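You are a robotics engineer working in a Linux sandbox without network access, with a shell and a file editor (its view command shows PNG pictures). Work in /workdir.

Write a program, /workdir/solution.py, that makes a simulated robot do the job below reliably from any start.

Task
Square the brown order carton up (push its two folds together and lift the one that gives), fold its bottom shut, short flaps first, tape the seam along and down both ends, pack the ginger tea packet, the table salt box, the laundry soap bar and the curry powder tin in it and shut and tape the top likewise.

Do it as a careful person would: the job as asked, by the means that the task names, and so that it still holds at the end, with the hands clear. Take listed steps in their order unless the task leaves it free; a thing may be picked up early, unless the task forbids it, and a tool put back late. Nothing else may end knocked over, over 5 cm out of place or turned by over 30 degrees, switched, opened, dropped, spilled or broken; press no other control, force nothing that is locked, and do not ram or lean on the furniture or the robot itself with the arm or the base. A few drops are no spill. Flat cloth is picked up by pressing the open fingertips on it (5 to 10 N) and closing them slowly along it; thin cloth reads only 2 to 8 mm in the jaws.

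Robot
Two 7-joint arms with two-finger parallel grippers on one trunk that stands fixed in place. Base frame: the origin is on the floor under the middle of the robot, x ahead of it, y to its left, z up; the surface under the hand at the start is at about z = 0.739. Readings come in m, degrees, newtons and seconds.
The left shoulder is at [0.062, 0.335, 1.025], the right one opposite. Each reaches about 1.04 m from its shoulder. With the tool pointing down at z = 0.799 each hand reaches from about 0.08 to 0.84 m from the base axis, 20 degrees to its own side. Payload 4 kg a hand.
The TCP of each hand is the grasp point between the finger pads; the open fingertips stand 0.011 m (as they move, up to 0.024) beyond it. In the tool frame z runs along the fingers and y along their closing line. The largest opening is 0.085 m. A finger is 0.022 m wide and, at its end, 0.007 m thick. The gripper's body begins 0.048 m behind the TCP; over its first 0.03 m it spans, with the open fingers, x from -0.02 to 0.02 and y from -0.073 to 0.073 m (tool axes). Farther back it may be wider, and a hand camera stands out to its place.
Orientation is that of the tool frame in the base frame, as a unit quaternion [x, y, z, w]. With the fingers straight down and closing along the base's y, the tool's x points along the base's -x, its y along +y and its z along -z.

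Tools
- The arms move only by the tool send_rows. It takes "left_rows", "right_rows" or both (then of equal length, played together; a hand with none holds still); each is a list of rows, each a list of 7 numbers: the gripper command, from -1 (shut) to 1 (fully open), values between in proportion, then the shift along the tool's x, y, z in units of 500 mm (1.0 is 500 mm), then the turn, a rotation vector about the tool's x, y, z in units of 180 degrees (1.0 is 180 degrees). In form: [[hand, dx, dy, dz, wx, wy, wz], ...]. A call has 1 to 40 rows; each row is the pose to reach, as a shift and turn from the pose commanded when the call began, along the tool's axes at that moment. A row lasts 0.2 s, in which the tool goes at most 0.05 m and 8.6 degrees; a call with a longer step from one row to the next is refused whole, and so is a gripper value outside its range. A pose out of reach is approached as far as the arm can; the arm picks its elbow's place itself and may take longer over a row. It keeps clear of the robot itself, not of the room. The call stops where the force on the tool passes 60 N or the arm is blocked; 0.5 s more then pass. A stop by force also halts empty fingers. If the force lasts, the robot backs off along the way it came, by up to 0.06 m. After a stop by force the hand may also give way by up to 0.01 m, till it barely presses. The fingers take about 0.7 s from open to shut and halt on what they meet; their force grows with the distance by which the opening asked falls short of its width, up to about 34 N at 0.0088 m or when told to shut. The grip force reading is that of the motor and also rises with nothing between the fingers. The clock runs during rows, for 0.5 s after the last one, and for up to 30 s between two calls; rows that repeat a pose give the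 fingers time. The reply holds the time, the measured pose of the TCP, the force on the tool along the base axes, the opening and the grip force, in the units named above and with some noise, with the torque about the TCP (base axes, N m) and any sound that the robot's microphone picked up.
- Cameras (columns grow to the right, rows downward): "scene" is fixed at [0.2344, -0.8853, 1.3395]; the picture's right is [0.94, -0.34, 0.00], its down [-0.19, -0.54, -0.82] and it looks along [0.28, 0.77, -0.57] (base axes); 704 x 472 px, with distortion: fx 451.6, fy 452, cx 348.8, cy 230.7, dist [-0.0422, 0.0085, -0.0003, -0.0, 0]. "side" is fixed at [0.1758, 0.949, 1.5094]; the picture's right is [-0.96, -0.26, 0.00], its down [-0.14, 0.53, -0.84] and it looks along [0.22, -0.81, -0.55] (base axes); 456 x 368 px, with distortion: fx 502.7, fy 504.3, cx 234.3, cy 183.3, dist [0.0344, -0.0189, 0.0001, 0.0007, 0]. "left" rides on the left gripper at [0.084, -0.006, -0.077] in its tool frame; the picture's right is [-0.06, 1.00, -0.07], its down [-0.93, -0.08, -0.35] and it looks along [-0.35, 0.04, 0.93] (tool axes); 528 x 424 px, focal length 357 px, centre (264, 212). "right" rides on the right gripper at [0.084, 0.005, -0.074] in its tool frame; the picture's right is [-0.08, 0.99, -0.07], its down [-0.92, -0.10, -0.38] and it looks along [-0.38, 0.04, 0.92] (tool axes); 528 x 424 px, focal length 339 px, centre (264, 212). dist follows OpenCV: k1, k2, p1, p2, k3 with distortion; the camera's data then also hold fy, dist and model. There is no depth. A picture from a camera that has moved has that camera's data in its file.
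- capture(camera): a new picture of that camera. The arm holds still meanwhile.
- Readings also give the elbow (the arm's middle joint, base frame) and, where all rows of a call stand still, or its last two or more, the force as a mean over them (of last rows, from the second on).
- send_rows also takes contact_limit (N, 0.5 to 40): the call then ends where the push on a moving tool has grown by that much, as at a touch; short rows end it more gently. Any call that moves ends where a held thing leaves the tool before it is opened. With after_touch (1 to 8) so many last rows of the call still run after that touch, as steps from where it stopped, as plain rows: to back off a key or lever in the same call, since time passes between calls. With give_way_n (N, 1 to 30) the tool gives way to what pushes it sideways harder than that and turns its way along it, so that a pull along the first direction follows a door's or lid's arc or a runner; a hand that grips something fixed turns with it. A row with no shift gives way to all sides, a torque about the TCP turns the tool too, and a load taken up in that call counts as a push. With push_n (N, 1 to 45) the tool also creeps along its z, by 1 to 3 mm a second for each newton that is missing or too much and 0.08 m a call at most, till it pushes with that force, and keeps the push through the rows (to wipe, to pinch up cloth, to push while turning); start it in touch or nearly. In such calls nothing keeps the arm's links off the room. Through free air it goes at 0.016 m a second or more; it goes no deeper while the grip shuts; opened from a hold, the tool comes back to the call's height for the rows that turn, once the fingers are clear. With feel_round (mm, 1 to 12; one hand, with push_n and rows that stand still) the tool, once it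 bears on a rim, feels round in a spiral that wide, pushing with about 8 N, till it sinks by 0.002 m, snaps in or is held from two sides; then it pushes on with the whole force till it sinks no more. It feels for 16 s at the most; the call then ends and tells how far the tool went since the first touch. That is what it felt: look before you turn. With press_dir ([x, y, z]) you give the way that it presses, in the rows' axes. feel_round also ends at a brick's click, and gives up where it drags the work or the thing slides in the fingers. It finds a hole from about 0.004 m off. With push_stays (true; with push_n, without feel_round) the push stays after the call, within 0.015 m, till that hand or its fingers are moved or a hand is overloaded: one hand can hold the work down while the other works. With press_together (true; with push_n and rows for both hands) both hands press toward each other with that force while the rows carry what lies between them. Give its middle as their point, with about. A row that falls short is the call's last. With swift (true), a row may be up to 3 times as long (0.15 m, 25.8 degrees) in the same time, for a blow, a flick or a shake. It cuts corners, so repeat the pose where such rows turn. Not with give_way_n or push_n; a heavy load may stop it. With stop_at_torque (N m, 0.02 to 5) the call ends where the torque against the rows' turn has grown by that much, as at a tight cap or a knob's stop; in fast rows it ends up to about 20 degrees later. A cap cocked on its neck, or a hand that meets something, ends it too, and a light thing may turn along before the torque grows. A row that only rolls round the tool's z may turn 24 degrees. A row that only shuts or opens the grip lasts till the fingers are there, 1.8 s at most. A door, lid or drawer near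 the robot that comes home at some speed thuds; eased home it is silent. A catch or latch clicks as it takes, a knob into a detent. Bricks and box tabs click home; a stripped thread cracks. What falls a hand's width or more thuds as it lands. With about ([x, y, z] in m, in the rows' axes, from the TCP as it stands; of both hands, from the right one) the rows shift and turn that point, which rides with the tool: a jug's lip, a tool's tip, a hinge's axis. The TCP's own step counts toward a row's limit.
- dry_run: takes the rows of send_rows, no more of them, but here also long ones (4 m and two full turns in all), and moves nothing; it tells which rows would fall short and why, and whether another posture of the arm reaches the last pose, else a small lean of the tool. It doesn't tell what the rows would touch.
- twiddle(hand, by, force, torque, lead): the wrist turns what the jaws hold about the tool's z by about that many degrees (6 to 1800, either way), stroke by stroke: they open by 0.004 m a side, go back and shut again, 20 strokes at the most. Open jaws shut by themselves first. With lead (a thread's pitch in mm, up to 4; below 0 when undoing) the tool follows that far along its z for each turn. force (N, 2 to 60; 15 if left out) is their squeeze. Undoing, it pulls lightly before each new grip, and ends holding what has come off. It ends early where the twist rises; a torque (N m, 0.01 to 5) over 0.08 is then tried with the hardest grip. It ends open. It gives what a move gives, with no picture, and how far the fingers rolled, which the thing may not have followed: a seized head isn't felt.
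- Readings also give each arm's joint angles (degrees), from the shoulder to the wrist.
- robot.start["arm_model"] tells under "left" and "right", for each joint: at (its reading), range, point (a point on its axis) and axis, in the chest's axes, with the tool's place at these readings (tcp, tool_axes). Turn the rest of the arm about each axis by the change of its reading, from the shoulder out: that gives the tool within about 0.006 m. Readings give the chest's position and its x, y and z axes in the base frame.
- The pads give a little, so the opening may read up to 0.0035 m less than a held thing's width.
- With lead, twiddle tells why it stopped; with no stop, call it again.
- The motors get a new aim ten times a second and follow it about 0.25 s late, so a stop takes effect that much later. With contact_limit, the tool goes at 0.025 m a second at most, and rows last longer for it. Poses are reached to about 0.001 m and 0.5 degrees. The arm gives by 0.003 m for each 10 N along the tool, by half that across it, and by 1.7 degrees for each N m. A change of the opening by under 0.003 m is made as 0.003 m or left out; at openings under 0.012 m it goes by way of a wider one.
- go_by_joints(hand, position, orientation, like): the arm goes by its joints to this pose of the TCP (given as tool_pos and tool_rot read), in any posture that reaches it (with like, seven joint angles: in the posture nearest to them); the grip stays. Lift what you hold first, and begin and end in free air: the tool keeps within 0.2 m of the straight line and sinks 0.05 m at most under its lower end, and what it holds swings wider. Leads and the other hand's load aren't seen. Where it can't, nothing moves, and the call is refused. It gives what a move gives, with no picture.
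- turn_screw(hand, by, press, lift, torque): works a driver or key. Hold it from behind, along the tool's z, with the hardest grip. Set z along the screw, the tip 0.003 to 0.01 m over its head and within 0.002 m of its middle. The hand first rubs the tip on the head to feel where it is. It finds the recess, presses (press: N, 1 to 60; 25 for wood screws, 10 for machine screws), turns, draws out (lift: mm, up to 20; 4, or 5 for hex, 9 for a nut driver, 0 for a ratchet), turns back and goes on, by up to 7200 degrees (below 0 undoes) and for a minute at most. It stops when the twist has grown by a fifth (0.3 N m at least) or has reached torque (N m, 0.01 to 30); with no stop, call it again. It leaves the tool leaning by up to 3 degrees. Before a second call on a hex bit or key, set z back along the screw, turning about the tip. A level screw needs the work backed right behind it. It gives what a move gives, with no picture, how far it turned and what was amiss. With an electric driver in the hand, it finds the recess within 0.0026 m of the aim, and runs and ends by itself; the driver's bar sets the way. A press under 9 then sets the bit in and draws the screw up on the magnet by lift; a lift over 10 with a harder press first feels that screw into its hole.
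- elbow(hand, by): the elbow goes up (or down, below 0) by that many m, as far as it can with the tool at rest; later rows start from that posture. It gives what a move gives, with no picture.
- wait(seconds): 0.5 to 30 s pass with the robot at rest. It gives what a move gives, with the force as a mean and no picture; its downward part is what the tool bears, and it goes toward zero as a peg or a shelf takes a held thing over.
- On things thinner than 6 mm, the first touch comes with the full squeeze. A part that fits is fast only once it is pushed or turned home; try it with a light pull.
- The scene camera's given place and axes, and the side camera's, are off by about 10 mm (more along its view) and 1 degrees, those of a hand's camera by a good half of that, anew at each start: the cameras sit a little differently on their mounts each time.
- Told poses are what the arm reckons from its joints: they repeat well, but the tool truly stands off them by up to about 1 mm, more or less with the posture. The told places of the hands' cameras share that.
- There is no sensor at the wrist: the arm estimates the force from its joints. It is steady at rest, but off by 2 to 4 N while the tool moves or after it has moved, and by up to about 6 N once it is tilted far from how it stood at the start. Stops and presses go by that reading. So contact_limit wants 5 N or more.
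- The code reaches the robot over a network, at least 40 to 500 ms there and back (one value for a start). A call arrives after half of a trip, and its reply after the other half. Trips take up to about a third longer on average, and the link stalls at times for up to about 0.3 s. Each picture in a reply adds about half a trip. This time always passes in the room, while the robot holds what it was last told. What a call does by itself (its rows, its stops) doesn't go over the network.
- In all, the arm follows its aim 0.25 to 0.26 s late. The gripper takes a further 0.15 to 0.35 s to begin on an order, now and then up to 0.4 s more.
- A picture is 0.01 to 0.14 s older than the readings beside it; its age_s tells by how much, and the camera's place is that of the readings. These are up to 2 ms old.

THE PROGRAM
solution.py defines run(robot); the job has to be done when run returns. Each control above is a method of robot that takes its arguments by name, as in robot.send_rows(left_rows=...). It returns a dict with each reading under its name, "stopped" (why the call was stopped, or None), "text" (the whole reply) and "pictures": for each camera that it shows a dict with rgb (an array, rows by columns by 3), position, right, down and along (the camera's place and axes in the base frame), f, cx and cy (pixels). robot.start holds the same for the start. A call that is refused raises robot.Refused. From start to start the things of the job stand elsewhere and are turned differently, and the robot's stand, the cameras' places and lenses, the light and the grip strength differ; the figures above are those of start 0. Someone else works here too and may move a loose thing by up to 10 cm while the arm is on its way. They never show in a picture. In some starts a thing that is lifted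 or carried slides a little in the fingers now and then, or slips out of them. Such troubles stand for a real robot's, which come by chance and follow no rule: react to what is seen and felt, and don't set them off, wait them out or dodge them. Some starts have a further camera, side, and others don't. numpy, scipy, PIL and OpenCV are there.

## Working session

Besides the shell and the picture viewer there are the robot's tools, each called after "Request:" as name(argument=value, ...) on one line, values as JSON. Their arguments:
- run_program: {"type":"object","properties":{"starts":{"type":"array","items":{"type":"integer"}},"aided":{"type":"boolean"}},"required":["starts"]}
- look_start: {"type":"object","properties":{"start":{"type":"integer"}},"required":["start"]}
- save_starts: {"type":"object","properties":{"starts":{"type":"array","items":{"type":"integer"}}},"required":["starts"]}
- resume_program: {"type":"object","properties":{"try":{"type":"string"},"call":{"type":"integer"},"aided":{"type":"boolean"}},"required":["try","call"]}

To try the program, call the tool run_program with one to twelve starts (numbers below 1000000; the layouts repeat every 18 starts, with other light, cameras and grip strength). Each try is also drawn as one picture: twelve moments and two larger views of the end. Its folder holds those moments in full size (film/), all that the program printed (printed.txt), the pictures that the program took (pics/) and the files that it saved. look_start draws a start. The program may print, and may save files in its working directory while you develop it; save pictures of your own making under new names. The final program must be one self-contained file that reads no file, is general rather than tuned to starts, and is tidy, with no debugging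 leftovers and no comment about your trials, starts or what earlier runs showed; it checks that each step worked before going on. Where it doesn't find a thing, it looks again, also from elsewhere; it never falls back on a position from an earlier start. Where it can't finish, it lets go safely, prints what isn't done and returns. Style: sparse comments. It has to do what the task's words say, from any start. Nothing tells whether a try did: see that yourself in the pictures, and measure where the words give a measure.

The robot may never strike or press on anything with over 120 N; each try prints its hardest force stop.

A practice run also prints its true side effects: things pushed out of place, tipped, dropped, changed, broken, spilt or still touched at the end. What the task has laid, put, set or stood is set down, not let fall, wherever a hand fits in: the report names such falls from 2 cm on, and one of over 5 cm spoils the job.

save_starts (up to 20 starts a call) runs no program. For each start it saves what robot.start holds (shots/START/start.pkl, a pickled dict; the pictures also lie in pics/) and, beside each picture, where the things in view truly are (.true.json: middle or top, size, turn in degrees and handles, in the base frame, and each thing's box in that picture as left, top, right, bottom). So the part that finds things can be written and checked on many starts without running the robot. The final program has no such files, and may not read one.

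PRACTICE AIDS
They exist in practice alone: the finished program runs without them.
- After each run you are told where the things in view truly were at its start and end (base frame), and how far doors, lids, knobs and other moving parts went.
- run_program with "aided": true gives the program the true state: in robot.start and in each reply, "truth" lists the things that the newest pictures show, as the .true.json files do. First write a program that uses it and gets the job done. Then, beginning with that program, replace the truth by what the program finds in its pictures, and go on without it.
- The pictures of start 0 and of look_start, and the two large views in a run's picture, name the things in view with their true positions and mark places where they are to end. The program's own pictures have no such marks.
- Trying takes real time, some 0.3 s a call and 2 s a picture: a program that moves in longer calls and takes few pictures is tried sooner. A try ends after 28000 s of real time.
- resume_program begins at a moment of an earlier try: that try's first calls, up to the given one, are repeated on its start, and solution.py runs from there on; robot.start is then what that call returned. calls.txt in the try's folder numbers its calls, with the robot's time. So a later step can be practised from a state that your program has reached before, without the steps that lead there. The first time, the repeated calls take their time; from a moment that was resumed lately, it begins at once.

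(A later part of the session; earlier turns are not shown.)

```bash
cd /workdir && sed -n 1,360p src/c_eyes.py
```

```text
TEA, SALT, SOAP = list(GOODS)[:3]
# log(red / green), log(green / blue) and their spreads
COLOURS = {CARTON: (0.23, 0.32, 0.09, 0.12), TEA: (0.53, 0.70, 0.10, 0.25), SALT: (0.02, 0.03, 0.08, 0.10),
           SOAP: (0.10, 0.75, 0.09, 0.18), GUN: (0.80, 0.10, 0.17, 0.14)}
PAPER = (0.05, 0.1)
HINT, MATCH, SURE = 0.3, 0.5, 0.78
SLANTS = (-12, 0, 12, 25, 40)
VIEW_DISTANCE = {CARTON: 0.44, GUN: 0.38, LEAFLET: 0.5}
LOOKOUTS = [('left', 0.45, 0.15), ('right', 0.5, -0.35), ('left', 0.7, 0.2), ('right', 0.75, -0.25),
            ('right', 0.6, -0.65), ('left', 0.35, 0.4)]


def cuboid(centre, size):
    return np.array(centre) + np.array(list(itertools.product((-0.5, 0.5), repeat=3))) * size


def parts(name, thing):
    """The convex pieces of a thing that show its colour, each as corner points in the base frame."""
    if name == CARTON:
        quads = thing.panels()
        normals = np.cross(quads[:, 1] - quads[:, 0], quads[:, 2] - quads[:, 1])[:, None]
        normals *= SKIN / np.linalg.norm(normals, axis=2, keepdims=True)
        local = np.concatenate([quads + normals, quads - normals], 1)
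    elif name == GUN:
        local = grip, hub = cuboid(*GUN_GRIP), HUB + [swung(X, Y, deg) * HUB_RADIUS for deg in range(0, 360, 10)]
        if thing.R[2, 2] < -0.9:
            local = np.minimum(grip, (PLATE_CORNER[0], 1, 1)), np.maximum(hub * [1, 1, -1], (-1, PLATE_CORNER[1], -1))
    else:
        local = [cuboid((0, 0, 0), 2 * thing.half)]
    return [thing.centre + points @ thing.R.T for points in local]


def likeliest(found):
    return max(found, key=lambda pair: pair[0])


def fill(mask, outlines, value):
    for points in outlines:
        cv2.fillConvexPoly(mask, cv2.convexHull(np.clip(points * 16, -1e6, 1e6).round().astype(np.int32)), value, shift=4)
    return mask


class Shot:
    """A picture of a hand camera, sorted by colour. `fix` corrects the camera's place and axes, `tint` its colours."""

    def __init__(self, picture, fix, tint):
        self.rgb, self.fix = picture['rgb'].astype(np.float32), fix
        self.place = np.array(picture['position'])
        self.axes = np.column_stack([picture[k] for k in ('right', 'down', 'along')])
        self.focal, self.middle = picture['f'], np.array([picture['cx'], picture['cy']]) - 0.5
        tone = np.log(cv2.GaussianBlur(self.rgb, (0, 0), 0.8) + 8)
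        self.light, self.hue = tone.mean(2), -np.diff(tone, axis=2) - tint
        bluish = (self.hue[..., 0] < -0.1) & (self.hue.sum(2) < -0.15)
        bluish |= bluish.mean() < 0.02
        table = (*np.minimum(np.median(self.hue[bluish], 0), (-0.17, 0.07)), 0.09, 0.11)
        label = np.argmin([(((self.hue - c[:2]) / c[2:]) ** 2).sum(2) for c in (*COLOURS.values(), table)], 0)
        label[self.light < 3.2] = -1
        masks = self.masks = {name: label == k for k, name in enumerate((*COLOURS, 'table'))}
        white = np.maximum(3.7, self.light - np.linalg.norm(self.hue - PAPER, axis=2))
        masks[LEAFLET] = white > cv2.blur(white, (121, 121)) + 0.05
        masks[TIN] = ~(masks[GUN] | masks[TEA] | masks[SOAP])
        brighter = self.light - np.median(self.light[bluish])
        masks[CARTON] |= masks[TEA] | masks[SALT] & (brighter < 0) & (self.hue.sum(2) > 0.15)   # tape, and shade
        masks[SALT] &= brighter > 0.2
        masks['table'] &= brighter > -0.5
        top = np.argwhere(cv2.erode(np.uint8(masks['table']), np.ones((5, 5))))[:, ::-1]
        self.over_table = fill(np.zeros(label.shape, np.float32), [top] * (len(top) > 0), 1)

    def mask(self, name):
        size = 3 if name in (CARTON, LEAFLET) else 7
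        mask = cv2.morphologyEx(np.uint8(self.masks[name]), cv2.MORPH_CLOSE, np.ones((size, size)))
        if name == LEAFLET:
            cv2.drawContours(mask, cv2.findContours(mask, cv2.RETR_EXTERNAL, cv2.CHAIN_APPROX_SIMPLE)[0], -1, 1, -1)
        return np.float32(mask) * 2 - 1

    def tint(self):
        """How far the brown card in the picture is off its colour."""
        off, tint = self.hue[self.light > 4.3] - COLOURS[CARTON][:2], np.zeros(2)
        for window in (0.17, 0.1, 0.06):
            card = off[np.abs(off - tint).max(1) < window]
            if len(card) > 0.03 * self.light.size:
                tint = np.median(card, 0)
        return tint

    def erase(self, name, pieces):
        covered = fill(np.zeros(self.light.shape, np.uint8), map(self.pixels, pieces), 1)
        self.masks[name] &= cv2.dilate(covered, np.ones((5, 5))) == 0

    def pixels(self, points, fix=None):
        fix = self.fix if fix is None else fix
        local = ((points - self.place) @ self.axes - fix[:3]) @ cv2.Rodrigues(fix[3:])[0]
        return self.middle + self.focal * local[..., :2] / np.maximum(local[..., 2:], 0.01)

    def cast(self, points, height):
        eye = self.place + self.axes @ self.fix[:3]
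        return eye + (points - eye) * (height - eye[2]) / (points[..., 2:] - eye[2])

    def at(self, image, pixels):
        return cv2.remap(image, pixels.astype(np.float32), None, cv2.INTER_LINEAR)

    def plan(self, image, centre, reach, cell):
        """The image laid out on a level grid round that point, and the grid."""
        span = np.arange(-round(reach / cell), round(reach / cell) + 1) * cell
        grid = centre + span[:, None, None] * X + span[None, :, None] * Y
        return self.at(image, self.pixels(grid)), grid

    def match(self, name, thing, reach, yaws):
        """Score (1 is a full match) and pose of the best overlap of the thing's outline with its colour."""
        if name == TIN and thing.R[2, 2] > 0.5:
            return self.match_lid(thing, reach)
        size = np.linalg.norm(thing.half) * 1.5 + 0.02
        cell = size / 50
        seen, grid = self.plan(self.mask(name), thing.centre, reach + size, cell)
        far = np.linalg.norm(grid - thing.centre, axis=2) > reach
        found = []
        for yaw in yaws:
            turned = thing.but(R=turn(Z, yaw) @ thing.R)
            outlines = [(self.cast(p, thing.centre[2]) - thing.centre)[:, 1::-1] / cell + 50 for p in parts(name, turned)]
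            inside = fill(np.zeros((101, 101), np.float32), outlines, 1)
            rim = cv2.dilate(inside, np.ones((11, 11))) - inside
            score = cv2.filter2D(seen, -1, 0.65 * inside / inside.sum() - 0.35 * rim / rim.sum()) - 9 * far
            found.append((score.max(), turned.but(centre=grid.reshape(-1, 3)[score.argmax()])))
        return likeliest(found)

    def match_lid(self, tin, reach):
        """The tin is known by the rings on its lid."""
        top = tin.centre + Z * tin.half[2]
        light, grid = self.plan(self.light, top, reach, 0.001)
        coloured = 1 - self.plan(np.float32(self.masks[TIN]), top, reach, 0.001)[0]
        dx, dy = np.gradient(light)
        slope = (dx + 1j * dy) ** 2 / (dx * dx + dy * dy + 0.03 ** 2)
        span = np.arange(-28, 29)
        spoke = span[:, None] + 1j * span
        rings = np.exp(2j * np.angle(spoke)) * (np.abs(np.abs(spoke) - 20) < 6.5)
        score = (cv2.filter2D(slope.real, -1, rings.real) + cv2.filter2D(slope.imag, -1, rings.imag)) / np.abs(rings).sum()
        score = 2 * score - 2 * cv2.blur(coloured, (35, 35))
        return score.max(), tin.but(centre=grid.reshape(-1, 3)[score.argmax()] - Z * tin.half[2])

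    def edges(self, name, thing, window, fix):
        """Points on the thing's outline (as blends of two corners), their normals, where the picture has the edge,
        and how many such points there ought to be."""
        outlines = [self.pixels(p, fix) for p in parts(name, thing)]
        corners = np.concatenate(outlines)
        samples, first = [], 0
        for points in outlines:
            hull = cv2.convexHull(points.astype(np.float32), returnPoints=False)[:, 0] + first
            first += len(points)
            for i, j in zip(hull, np.roll(hull, -1)):
                n = min(int(np.linalg.norm(corners[j] - corners[i]) / 4), 150)
                samples += [(i, j, (k + 0.5) / n) for k in range(n)]
        i, j, s = (np.array(column) for column in zip(*samples))
        run = corners[j] - corners[i]
        at = corners[i] + run * s[:, None]
        normal = run[:, ::-1] * [1, -1] / np.linalg.norm(run, axis=1, keepdims=True)
        free = fill(np.ones(self.light.shape, np.float32), outlines, 0)
        outer = (self.at(free, at[:, None] + normal[:, None] * [[2], [5]]) > 0.99).all(1)
        plain = np.float32(self.masks['table'] | self.masks[name])
        hidden = (self.at(plain, at[:, None] + normal[:, None] * [[-5], [5]]) < 0.5).all(1)
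        beyond = self.at(self.over_table * (self.light > 3.6), at[:, None] + normal[:, None] * [[5], [8]])
        hidden |= (beyond < 0.5).all(1)
        offsets = np.arange(-window - 4, window + 5)
        colour = self.at(self.mask(name), at[:, None] + normal[:, None] * offsets[:, None])
        drop = cv2.filter2D(colour, -1, np.array([[1.0] * 4 + [0] + [-1] * 4]) / 8)[:, 4:-4]
        best = (drop - 0.01 * np.abs(offsets[4:-4])).argmax(1)
        at = at + normal * (best - window)[:, None]
        across = self.at(self.rgb, at[:, None] + normal[:, None] * np.arange(-3, 4)[:, None])
        step = across[:, :1] - across[:, -1:]
        share = np.clip(((across - across[:, -1:]) * step).sum(2) / ((step ** 2).sum(2) + 1), 0, 1)
        at += normal * (share.sum(1, keepdims=True) - 3.5)
        keep = outer & (drop.max(1) > 0.75)
        return i[keep], j[keep], s[keep, None], normal[keep], at[keep], (outer * (1 - 0.7 * (hidden & ~keep))).sum()


class Eyes:
    def __init__(self, bot):
        self.bot, self.things = bot, bot.things
        self.fix = {h: np.zeros(6) for h in HANDS}
        self.tint = {h: np.zeros(2) for h in HANDS}
        self.seen, self.top, self.doubted = np.float32(0), None, np.zeros(3)
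        self.overview, self.latest, self.otherwise, self.mount = [], [], [], {}
        for h in HANDS:
            (p, R), shot = bot.pose(h), Shot(bot.robot.start['pictures'][h], self.fix[h], self.tint[h])
            self.mount[h] = R.T @ (shot.place - p), R.T @ shot.axes

    def shoot(self, h, balance=False):
        picture = self.bot.robot.capture(camera=h)['pictures'][h]
        if balance:
            self.tint[h] = Shot(picture, self.fix[h], 0).tint()
        return Shot(picture, self.fix[h], self.tint[h])

    def viewpoint(self, h, target, distance, slant, veer, roll):
        away = swung(X, Y, heading(target - self.bot.arm[h].shoulder) - veer * self.bot.arm[h].side)
        along = swung(-Z, away, slant)
        place, axes = self.mount[h]
        R = turn(along, roll) @ frame(along, np.cross(away, Z)) @ turn(X, -3) @ axes.T
        return target - along * distance - R @ place, R

    def view(self, h, target, distance, slants=SLANTS, rolls=(-60, 0, 60)):
        bot, veers = self.bot, (20, 45) if min(slants) > 0 else (0, 30)

        def awkward(option):
            pose = self.viewpoint(h, target, distance, *option)
            return bot.rate({**bot.aim, h: pose}, margin=0.06) + 0.2 * angle(pose[1], bot.aim[h][1]) + 3 * abs(option[0])

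        pose = self.viewpoint(h, target, distance, *min(itertools.product(slants, veers, rolls), key=awkward))
        bot.travel({h: pose}, WIDE)

    def park(self, *hands):
        poses = {h: self.viewpoint(h, np.array([0.58, 0.17 if h == 'left' else -0.47, 0.74]), 0.6, -4, 0, 0) for h in hands}
        self.bot.travel({h: pose for h, pose in poses.items() if not within(pose, self.bot.aim[h], 0.01)}, WIDE)

    def fit(self, name, thing, shots, calibrate=False):
        """Moves the thing's outline onto the edges in the pictures. Returns the share that fits, and the thing."""
        spread = np.array([0.03, 0.03, 15, 10, 10, 10] + ([0.005] * 3 + [0.01] * 3) * 2 * calibrate)

        def model(x):
            moved = {'centre': thing.centre + [x[0], x[1], 0], 'R': turn(Z, x[2]) @ thing.R}
            if name == CARTON and thing.corner > 20:
                moved['corner'] = thing.corner + x[3]
                moved['centre'][2] = thing.sheared(moved['corner']).centre[2]
                moved['folds'] = [np.add(fold, x[4:6] * (fold[1] < 80 and end * thing.R[2, 2] > 0.5))
                                  for end, fold in zip((-1, 1), thing.folds)]
            return thing.but(**moved)

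        def fixes(x):
            return [shot.fix + (x[6:12] if shot.fix is self.fix['left'] else x[12:]) if calibrate else shot.fix
                    for shot in shots]

        def misfit(x):
            corners = np.concatenate(parts(name, model(x)))
            gaps = []
            for shot, fix, (i, j, s, normal, at, _) in zip(shots, fixes(x), edges):
                uv = shot.pixels(corners, fix)
                gaps.append(((uv[i] + (uv[j] - uv[i]) * s - at) * normal).sum(1))
            return np.concatenate(gaps)

        x = np.zeros(len(spread))
        for window in (16, 8, 4, 3):
            edges = [shot.edges(name, model(x), window, fix) for shot, fix in zip(shots, fixes(x))]
            for _ in range(3):
                weight = 0.5 / np.hypot(1, misfit(x) * 4 / window)
                x = least_squares(lambda y: np.r_[misfit(y * spread) * weight, y], x / spread, max_nfev=3).x * spread
        slack = np.clip(0.8 / thing.distance(shots[0].place), 2, 5 if name == CARTON else 2)
        share = (np.abs(misfit(x)) < slack).sum() / max(20, sum(e[-1] for e in edges))
        if calibrate and share > MATCH:
            self.fix['left'] += x[6:12]
            self.fix['right'] += x[12:]
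        fitted = model(x)
        # Flaps that are nearly down hardly show in the outline.
        return share, fitted.folded(90, 90) if name == CARTON and fitted.lean() > 68 else fitted

    def shapes(self, name):
        """The ways in which a thing can lie on the table."""
        table = self.bot.table
        if name == CARTON:
            return [self.things.get(CARTON) or Carton(Z * (table + FLAT_MIDDLE), frame(X, Y), 2), *self.otherwise]
        if name == LEAFLET:
            return [Box(Z * (table + 0.132), frame(swung(Z, X, 29.5), X), (0.002, 0.42, 0.303))]
        if name == GUN:
            return [Box(Z * (table + GUN_SIZE[2] / 2), R, GUN_SIZE) for R in (np.eye(3), turn(Y, -4) @ turn(X, 180))]
        a, b, c = GOODS[name]
        sizes = [(a, b, c), (a, c, b), (b, c, a)][:1 if name == TIN else 3]
        return [Box(Z * (table + size[2] / 2), np.eye(3), size) for size in sizes]

    def seek(self, name, shape, shots, near=None):
        """Score and rough pose of the best match in these pictures, near a place or anywhere."""
        yaws = {CARTON: range(-48, 49, 8), LEAFLET: range(-32, 33, 8), GUN: range(0, 360, 8)}.get(name, range(0, 180, 12))
        found = []
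        for shot in shots:
            middle = shot.cast(shot.place + shot.axes[:, 2], shape.centre[2]) if near is None else near
            thing = shape.but(centre=np.r_[middle[:2], shape.centre[2]])
            thing = shot.match(name, thing, 0.45 if near is None else 0.14, yaws)[1]
            for _ in range(2):
                score, thing = shot.match(name, thing, 0.05, range(-6, 7, 2))
            found.append((score, thing))
        return likeliest(found)

    def hide_others(self, name, shots):
        """The tape roll, the leaflet and its stand, and the carton have colours like those of the goods."""
        for big in self.things.keys() & {CARTON, GUN, LEAFLET} - {name} if name != CARTON else ():
            thing = self.things[big]
            pieces = parts(big, thing)
            if big == GUN:
                pieces = [thing.centre + cuboid(ROLL, (0.11, 0.11, 0.06)) @ thing.R.T]
            if big == LEAFLET:
                pieces = [np.r_[pieces[0], (pieces[0] + thing.R[:, 0] * 0.06) * [1, 1, 0] + Z * self.bot.table]]
            for shot in shots:
                shot.erase(name, pieces)

    def locate(self, name, shapes, shots, near):
        rough = [self.seek(name, shape, shots, near) for shape in shapes]
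        fine = [self.fit(name, thing, shots) if score > HINT and name != TIN else (score, thing) for score, thing in rough]
        return fine[np.argmax([a[0] / 2 + b[0] for a, b in zip(rough, fine)])]

    def hints(self, name, shots):
        self.hide_others(name, shots)
        for _ in range(3):
            score, thing = likeliest(self.seek(name, shape, shots) for shape in self.shapes(name)[:2])
            if score < HINT:
                return
            if self.top.distance(thing.centre) < 0:
                yield thing
            for shot in shots:
                shot.erase(name, parts(name, thing))

    def leads(self, name):
        """Guesses at the thing's pose: where it was, then what is seen from other places over the table."""
        if name in self.things:
            yield self.things[name]
        elif name == LEAFLET:
            yield self.shapes(name)[0].but(centre=self.things[CARTON].centre + [0.33, 0, 0.13])
        else:
            yield from self.hints(name, self.overview)
        for h, x, y in LOOKOUTS:
            self.park(other(h))
            self.view(h, np.array([x, y, self.bot.table]), 0.58)
            self.chart([self.shoot(h)])
            yield from self.hints(name, self.overview)

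    def inspect(self, name, lead, hands):
        """Looks at a thing from near by, and follows it if it is not where the lead has it."""
        slants = (35, 45) if name == LEAFLET else (25, 35) if len(hands) == 2 else SLANTS
        for _ in range(3):
            for h in hands:
                self.view(h, lead.centre, VIEW_DISTANCE.get(name, 0.25), slants)
            self.latest = [self.shoot(h) for h in hands]
            self.hide_others(name, self.latest)
            score, thing = self.locate(name, self.shapes(name), self.latest, lead.centre)
            if score < HINT or np.linalg.norm((thing.centre - lead.centre)[:2]) < 0.04:
                return score, thing
            lead = thing
        return 0, None

    def find(self, name, hands=HANDS):
        score, thing = MATCH, None
        for lead in self.leads(name):
            score, thing = likeliest([(score, thing), self.inspect(name, lead, hands)])
            if score > (MATCH if name == CARTON else SURE):
                break
        require(thing, f'the {name} is not to be seen')
        self.things[name] = thing
        if name == CARTON:
            self.otherwise = []
        return thing

    def confirm(self, name, hands):
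        """Checks, from where the hands are now, that nobody has moved the thing since it was found."""
        known, shots = self.things[name], [self.shoot(h) for h in hands]
        score, thing = self.seek(name, known, shots, known.centre) if name == TIN else self.fit(name, known, shots)
        found_again = np.linalg.norm(known.centre - self.doubted) < 0.004
        if (score < MATCH or np.linalg.norm(thing.centre - known.centre) > 0.008) and not found_again:
            self.doubted = known.centre
            raise Trouble(f'the {name} has moved')

    def shows(self, name):
        """Whether the latest pictures have the thing about where it is thought to be."""
        return any(shot.match(name, self.things[name], 0.05, range(0, 180, 12))[0] > HINT for shot in self.latest)
```

```bash
cd /workdir && sed -n 1,350p src/d_job.py
```

```text
class Job:
    def __init__(self, robot):
        self.bot = Bot(robot)
        self.eyes = Eyes(self.bot)
        self.things = self.bot.things
        self.station = self.seam = self.gun_style = None
        self.gun_place = self.gun_seen = self.gun_bias = self.gun_hold = None
        self.pushes = 0
        self.taken = {}
        self.loose = list(GOODS)
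        self.stacks = {1: [], -1: []}
        self.taped = [False, False]

    @property
    def carton(self):
        return self.things[CARTON]

    def steps(self):
        """What is to be done, how, and how to tell that it is done."""
        return [('find the things', self.survey, lambda: self.seam is not None),
                ('move the goods aside', self.make_room, lambda: not self.in_the_way()),
                ('draw the carton in', self.draw_in, lambda: self.placed(2, X)),
                ('square the carton up', self.square, self.is_square),
                ('turn it bottom up', self.upend, lambda: self.carton.R[2, 2] < -0.5),
                ('line it up', self.line_up, lambda: self.placed(0, self.seam)),
                ('shut and tape the bottom', self.seal, self.sealed),
                ('put the tape gun aside', self.return_gun, self.gun_is_back),
                ('turn it upright', lambda: self.tumble(1), lambda: self.carton.R[2, 2] > 0.5),
                ('line it up again', self.line_up, lambda: self.placed(0, self.seam)),
                ('spread the top flaps', self.spread, lambda: self.carton.lean() < -25),
                ('pack the goods', self.pack, lambda: not self.loose),
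                ('shut and tape the top', self.seal, self.sealed),
                ('put the tape gun back', self.return_gun, self.gun_is_back)]

    def achieve(self, action, done):
        upset = False
        for _ in range(2 * TRIES):
            if not upset and done():
                return
            try:
                (self.withdraw if upset else action)()
                if self.seam is not None:
                    self.eyes.find(CARTON)
                upset = False
            except Trouble as trouble:
                print(f'Setback: {trouble}')
                upset = True
        require(not upset and done(), 'trying again did not help')

    def withdraw(self):
        """Takes the hands off the work and puts back what they hold."""
        bot = self.bot
        for h in HANDS[::-1]:
            p, R = bot.aim[h]
            if p[2] < bot.table + 0.24:
                bot.attempt({h: (p + (Z - R[:, 2]) * 0.045, R)}, pace=0.015)
        for h in HANDS:
            if bot.load[h]:
                self.put(*self.taken[h])
        self.eyes.park(*HANDS)

    def expect(self, *cartons):
        """The next look tells whether the carton has become one of these or is as it was."""
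        self.things[CARTON], *self.eyes.otherwise = *cartons, self.carton

    def placed(self, axis, way):
        return (np.linalg.norm((self.carton.centre - self.station)[:2]) < 0.025
                and abs(self.carton.R[:, axis] @ way) > cos_sin(8)[0])

    def is_square(self):
        return self.carton.corner > 76

    def sealed(self):
        return self.taped[self.carton.upper] and self.carton.lean() == 90

    def gun_is_back(self):
        return self.gun_place is None

    def survey(self):
        bot, eyes = self.bot, self.eyes
        self.things.pop(CARTON, None)
        eyes.look_round()
        flat = next(eyes.leads(CARTON), None)
        require(flat, f'the {CARTON} is not to be seen')
        self.things[CARTON] = flat
        (above, on), = bot.best(lambda *style: [[self.on_flat('left', *style, z) for z in (0.12, 0)]], *STANCES, jaw=SHUT)
        bot.travel([above, on], SHUT)
        self.level(self.feel(on, 0.02))
        bot.move(above)
        eyes.calibrate()
        eyes.look_round()
        eyes.find(CARTON, ['right'])
        for name in (LEAFLET, GUN):
            eyes.find(name, ['right'])
        eyes.park('right')
        for name in GOODS:
            eyes.find(name, ['left'])
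        self.choose_station()

    def on_flat(self, h, lean, roll, height):
        """Shut fingertips over that hand's end of the flat carton."""
        out = self.carton.R[:, 0] * self.bot.arm[h].side
        point = np.r_[(self.carton.centre + out * 0.13)[:2], self.bot.table + FLAT_TOP[h] + height]
        away = swung(X, Y, heading(point - self.bot.arm[h].shoulder))
        return {h: touching(frame(swung(-Z, away, lean), away) @ turn(Z, roll), point, Z)}

    def feel(self, step, doubt):
        """How much higher than expected the hand meets what lies under it."""
        bot, (h,) = self.bot, step
        bot.move(raised(step, doubt), pace=0.02, hold=2)
        require(bot.attempt(raised(step, -doubt - 0.004), pace=0.0015, contact_limit=7), 'the table is not to be felt')
        rise = bot.pose(h)[0][2] - step[h][0][2]
        bot.move(raised(step, rise + 0.005), hold=1)
        bot.settle(h, bot.aim[h])
        return rise

    def level(self, rise):
        self.bot.table += rise
        for thing in self.things.values():
            thing.centre = thing.centre + Z * rise

    def spots(self, edge, leaflet, gun):
        """Places on the table, and how much each lacks of that room to its edges, the leaflet and the tape gun."""
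        grid = np.array([(x, y, self.bot.table + 0.02)
                         for x in np.arange(0.28, 0.76, 0.01) for y in np.arange(-0.4, 0.55, 0.01)])
        return grid, (np.maximum(0, edge + self.eyes.top.distance(grid))
                      + np.maximum(0, leaflet - self.things[LEAFLET].distance(grid))
                      + np.maximum(0, gun - self.things[GUN].distance(grid)))

    def choose_station(self):
        """Settles where the carton is worked on, which way its seam runs, and how the tape gun is held."""
        bot = self.bot
        spots, lack = self.spots(0.14, 0.18, 0.27)
        off = np.linalg.norm(spots[:, :2] - HANDY, axis=1) / 0.1
        self.station = spots[(off ** 3 + (lack / 0.005) ** 2).argmin()]
        tops = [np.r_[self.station[:2], bot.table + height] for height in (0.105, 0.18)]
        gun = self.things[GUN]

        def strain(choice):
            seam, grasp = choice[0], gun_grasp(*choice[1])
            return (sum(bot.rate(wielded(sum(self.taping(top, seam), []), grasp), SHUT, (CARTON, *GOODS)) for top in tops)
                    + bot.rate({'right': carried(grasp, 0, gun.centre, gun.R)}, SHUT, (GUN, CARTON)))

        seams = [swung(X, Y, deg) for deg in range(170, 226, 5)]
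        self.seam, self.gun_style = min(itertools.product(seams, GRASPS), key=strain)

    def crowding(self, name, points, room):
        """How much these points lack of that room to the work, the flat carton and the other goods."""
        work = Box(self.station, np.eye(3), WORK_AREA)
        boxes = [work, self.carton] + [self.things[good] for good in GOODS if good != name]
        return sum(np.maximum(0, room - box.distance(points)) for box in boxes)

    def in_the_way(self):
        return [name for name in GOODS if self.crowding(name, self.things[name].spine(), 0.055).any()]

    def make_room(self):
        todo = self.in_the_way()
        while todo:
            name = self.easiest(todo)
            good = self.eyes.find(name, ['left'])
            spots, lack = self.spots(0.06, 0.13, 0.12)
            lack += self.crowding(name, spots, 0.1)
            spot = spots[(np.linalg.norm(spots - good.centre, axis=1) - spots[:, 1] * 0.5 + 100 * lack).argmin()]
            self.transfer(name, np.r_[spot[:2], self.bot.table], range(-180, 180, 45), 0.07)
            self.eyes.park('right')
            todo.remove(name)

    def draw_in(self):
        """Slides the flat carton under both hands' fingertips to the station."""
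        bot, flat = self.bot, self.carton
        goal, yaw = np.r_[self.station[:2], flat.centre[2]], -heading(flat.R[:, 2])

        def motion(h, *style):
            def at(s, height):
                to = flat.centre + s * (goal - flat.centre)
                return {h: carried(self.on_flat(h, *style, height)[h], flat.centre, to, turn(Z, yaw * s * s))}

            return [at(0, 0.1), at(0, 0.01)], [at(s, -DRAG) for s in np.linspace(0, 1, 9)], [at(1, 0.1)]

        phases = near, slide, leave = bot.each(motion, *STANCES, jaw=SHUT)
        bot.travel(sum(phases, []), SHUT)
        bot.move(near)
        bot.move(slide, pace=0.008, deg=3)
        bot.move(leave)
        self.things[CARTON] = flat.but(centre=goal, R=turn(Z, yaw) @ flat.R)

    def square(self):
        """The folds give only where the fingers' edges meet them at the height of the crease. Card springs back,
        so the corner is taken well past square."""
        bot, flat = self.bot, self.carton
        left, _, back = flat.R.T
        half, wall = HALF_LENGTH - SKIN, 2 * (HALF_WIDTH - SKIN)
        base = np.r_[flat.centre[:2], bot.table] + left * cos_sin(flat.corner)[0] * wall / 2
        rise = dict.fromkeys(HANDS, 0.0)

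        def foot(corner):
            return base - left * np.interp(corner, [max(30, flat.corner), 90], [0, cos_sin(flat.corner)[0] * wall / 2])

        def at(tilt, camera, corner, squeeze=0.0, press=0.005, away=0.0):
            up = swung(Z, -back, tilt * min(1, (corner - 2) / 40))
            R = frame(-swung(up, left, np.interp(corner, [30, 95], [6, 35])), left)
            prop = foot(corner) + left * (half + 2 * SKIN * cos_sin(corner)[1] - squeeze + away) + Z * (0.0016 + away)
            edge = foot(corner) - left * (half - squeeze) + Z * SKIN + swung(-left, Z, corner) * (wall - press)
            S = frame(-swung(up, -left, np.interp(corner, [30, 90], [10, 4])), back * camera)
            poses = touching(R, prop, left, Z), (edge - S @ [0, -np.sign(S[:, 1] @ left) * OPEN / 2, tip_length(OPEN)], S)
            return {h: shifted(pose, Z * rise[h]) for h, pose in zip(HANDS, poses)}

        def motion(*style):
            ready = at(*style, flat.corner, -0.012, 0)
            return ([raised(ready, 0.1)], [ready], [at(*style, flat.corner, 0.005, 0)],
                    [at(*style, 30, squeeze, 0) for squeeze in np.arange(0.006, 0.035, 0.004) if flat.corner < 20],
                    [at(*style, corner) for corner in range(45, 101, 5) if corner > flat.corner],
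                    [at(*style, 100, away=0.15)], [at(*style, corner, away=0.15) for corner in range(104, 134, 4)],
                    [at(*style, corner, 0, 0.002, 0.15) for corner in range(124, 75, -8)] + [at(*style, 74, 0, -0.06, 0.15)])

        jaw, styles = {'left': 0, 'right': OPEN}, ((0, -12, 12, 24), (1, -1))
        phases = bot.best(motion, *styles, jaw=jaw)
        bot.travel(sum(phases, []), jaw)
        self.eyes.confirm(CARTON, HANDS)
        if flat.corner < 20:
            felt = [self.feel(raised(only(h, phases[1])[0], -OFF_TABLE[h]), 0.006) for h in HANDS]
            self.level(np.mean(felt))
            rise.update(zip(HANDS, felt + np.array([0.5, 1]) * (0, 0.002, -0.002)[self.pushes % 3]))
            self.pushes += 1
        above, ready, touch, pushes, lift, leave, crease, ease = bot.best(motion, *styles, jaw=jaw)
        bot.move(ready, pace=0.015)
        self.expect(*(flat.but(centre=foot(corner) + swung(-left, Z, corner) * wall / 2 + Z * 2 * SKIN, corner=corner)
                      for corner in (84, 60, 35)))
        bot.move(touch, pace=0.003, hold=1)
        for push in pushes:
            bot.move(push, pace=0.01, hold=2)
            if sum((bot.pose(h)[0] - pushes[0][h][0]) @ swung(left, -Z, 12) * bot.arm[h].side for h in HANDS) < 0.015:
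                break
            if push is pushes[-1] or bot.force('left') @ left > 38:
                bot.move(touch + ready + above, pace=0.01)
                raise Trouble('the folds do not give')
        bot.move(lift, pace=0.01)
        bot.move(leave)
        bot.move(crease, pace=0.012, hold=14)
        bot.move(ease)

    def upend(self):
        self.achieve(self.square, self.is_square)
        self.tumble(0)

    def tumble(self, axis):
        """Clamps the carton between both hands and gives it a quarter turn about one of its level axes."""
        bot, carton = self.bot, self.carton
        side = carton.R[:, axis] * np.sign(carton.R[1, axis])
        ahead = np.cross(side, Z)
        yaw = turn(Z, 90 - heading(side))
        after = carton.but(R=yaw @ turn(side, 90) @ carton.R, corner=90)
        corners = after.panels().reshape(-1, 3)

        def place(roll, lift):
            R = yaw @ turn(side, roll)
            return np.r_[self.station[:2], bot.table + lift - (corners @ (R @ carton.R)[2]).min()], R

        def motion(h, roll, slope):
            n, up = side * bot.arm[h].side, swung(Z, ahead, roll)

            def clamp(apart, to=carton.centre, R=np.eye(3)):
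                pose = touching(frame(-swung(n, up, slope), -up), carton.centre + n * (half + apart), n, gap=OPEN)
                return {h: carried(pose, carton.centre, to, R)}

            return ([raised(clamp(0.04), 0.06), clamp(0.03)], [clamp(-CLAMP)],
                    [raised(clamp(-CLAMP), 0.025)] + [clamp(-CLAMP, *place(r, 0.025)) for r in range(0, 91, 10)],
                    [clamp(apart, *place(90, 0.001)) for apart in (-CLAMP, 0.02)], [clamp(0.045, *place(90, 0.06))])

        half = (HALF_LENGTH, HALF_WIDTH)[axis] + SKIN
        phases = near, close, carry, release, leave = bot.each(motion, range(-70, 1, 10), (15, 25, 40, 55), jaw=WIDE)
        bot.travel(sum(phases, []), WIDE)
        bot.move(near)
        bot.move(close, pace=0.005, hold=2)
        self.expect(after.but(centre=place(90, 0)[0]), *(carton.sheared(corner) for corner in (60, 35) if axis == 0))
        why = bot.attempt(carry, pace=0.015, deg=5)
        if why:
            bot.move(carry[:1] + close + near[::-1], pace=0.01, deg=5)
            raise Trouble(why)
        bot.move(release, pace=0.005)
        bot.move(leave)

    def line_up(self):
        """Pinches both short flaps and turns the carton, held square, till its seam runs the way the tape will."""
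        bot, carton = self.bot, self.carton
        end = carton.R[:, 0] * np.sign(carton.R[:, 0] @ (Y - self.seam))
        wall = carton.R @ swung(-X, Y, carton.corner)
        skew, yaw = wrap(heading(carton.R[:, 1]) - heading(wall)), wrap(heading(-self.seam) - heading(end))
        goal = np.r_[self.station[:2], carton.centre[2]]
        jaw = dict.fromkeys(HANDS, 0.035)

        def motion(h, camera, lean):
            def at(s):
                R = turn(Z, s * (yaw + skew)) @ frame(-swung(Z, wall, lean), wall * camera)
                out = turn(Z, s * yaw) @ end * bot.arm[h].side
                tip = carton.centre + s * (goal - carton.centre) + out * HALF_LENGTH + Z * (SHORT_HINGE + FLAP - 0.028)
                return {h: (tip - R[:, 2] * tip_length(0), R)}

            return ([raised(at(0), 0.06), at(0)], [raised(at(s), 0.006) for s in np.linspace(0, 1, 13)] + [at(1)],
                    [raised(at(1), 0.06)])

        phases = near, carry, leave = bot.each(motion, (1, -1), range(-30, 31, 15), jaw=jaw)
        bot.travel(sum(phases, []), jaw)
        bot.move(near, pace=0.015, contact_limit=BUMP)
        bot.grip(**SHUT)
        self.expect(carton.but(centre=goal, R=turn(Z, yaw) @ carton.R, corner=90))
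        try:
            require(all(bot.gap(h) > 0.002 for h in HANDS), 'the fingers missed a flap')
            bot.move(carry, pace=0.015, deg=5)
        finally:
            bot.grip(**jaw)
        bot.move(leave)

    def stance(self):
        """The way that the tape runs along the standing carton, and the way to the robot's left across it."""
        seam = self.carton.R[:, 0] * np.sign(self.carton.R[:, 0] @ self.seam)
        return seam, np.cross(seam, Z)

    def seal(self):
        self.taped[self.carton.upper] = False
        self.achieve(self.return_gun, self.gun_is_back)
        if self.carton.lean() < 25:
            self.fold_short_flaps()
        self.fold_long_flaps()
        self.tape()
        self.taped[self.carton.upper] = True
        self.put(*self.taken['right'])

    def fold_short_flaps(self):
        """Ends with the open right hand holding both of them down."""
        bot, carton = self.bot, self.carton
        seam, left = self.stance()

        def short(R, out, fold, reach, aside, **fingers):
            hinge = carton.centre + out * HALF_LENGTH + Z * SHORT_HINGE + aside
            return on_flap(R, hinge, out, fold, reach, **fingers)

        def motion(camera, lean, slant, veer):
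            spanning = frame(-swung(Z, -left, lean), -left * camera)
            outer = -np.sign(spanning[:, 1] @ seam)
            leaning = frame(-swung(Z, swung(seam, left, veer), slant), seam)

            def at(near, far):
                return {'left': short(leaning, seam, near, np.interp(near, [0, 55], [0.055, 0.03]), -left * 0.03),
                        'right': short(spanning, -seam, far, 0.058, -left * 0.02, gap=OPEN, finger=outer)}

            folding = [at(max(fold, 1.5 * fold), min(fold, 44)) for fold in range(-16, 65, 8)]
            closing = [at(96, fold) for fold in range(54, 95, 10)]
```

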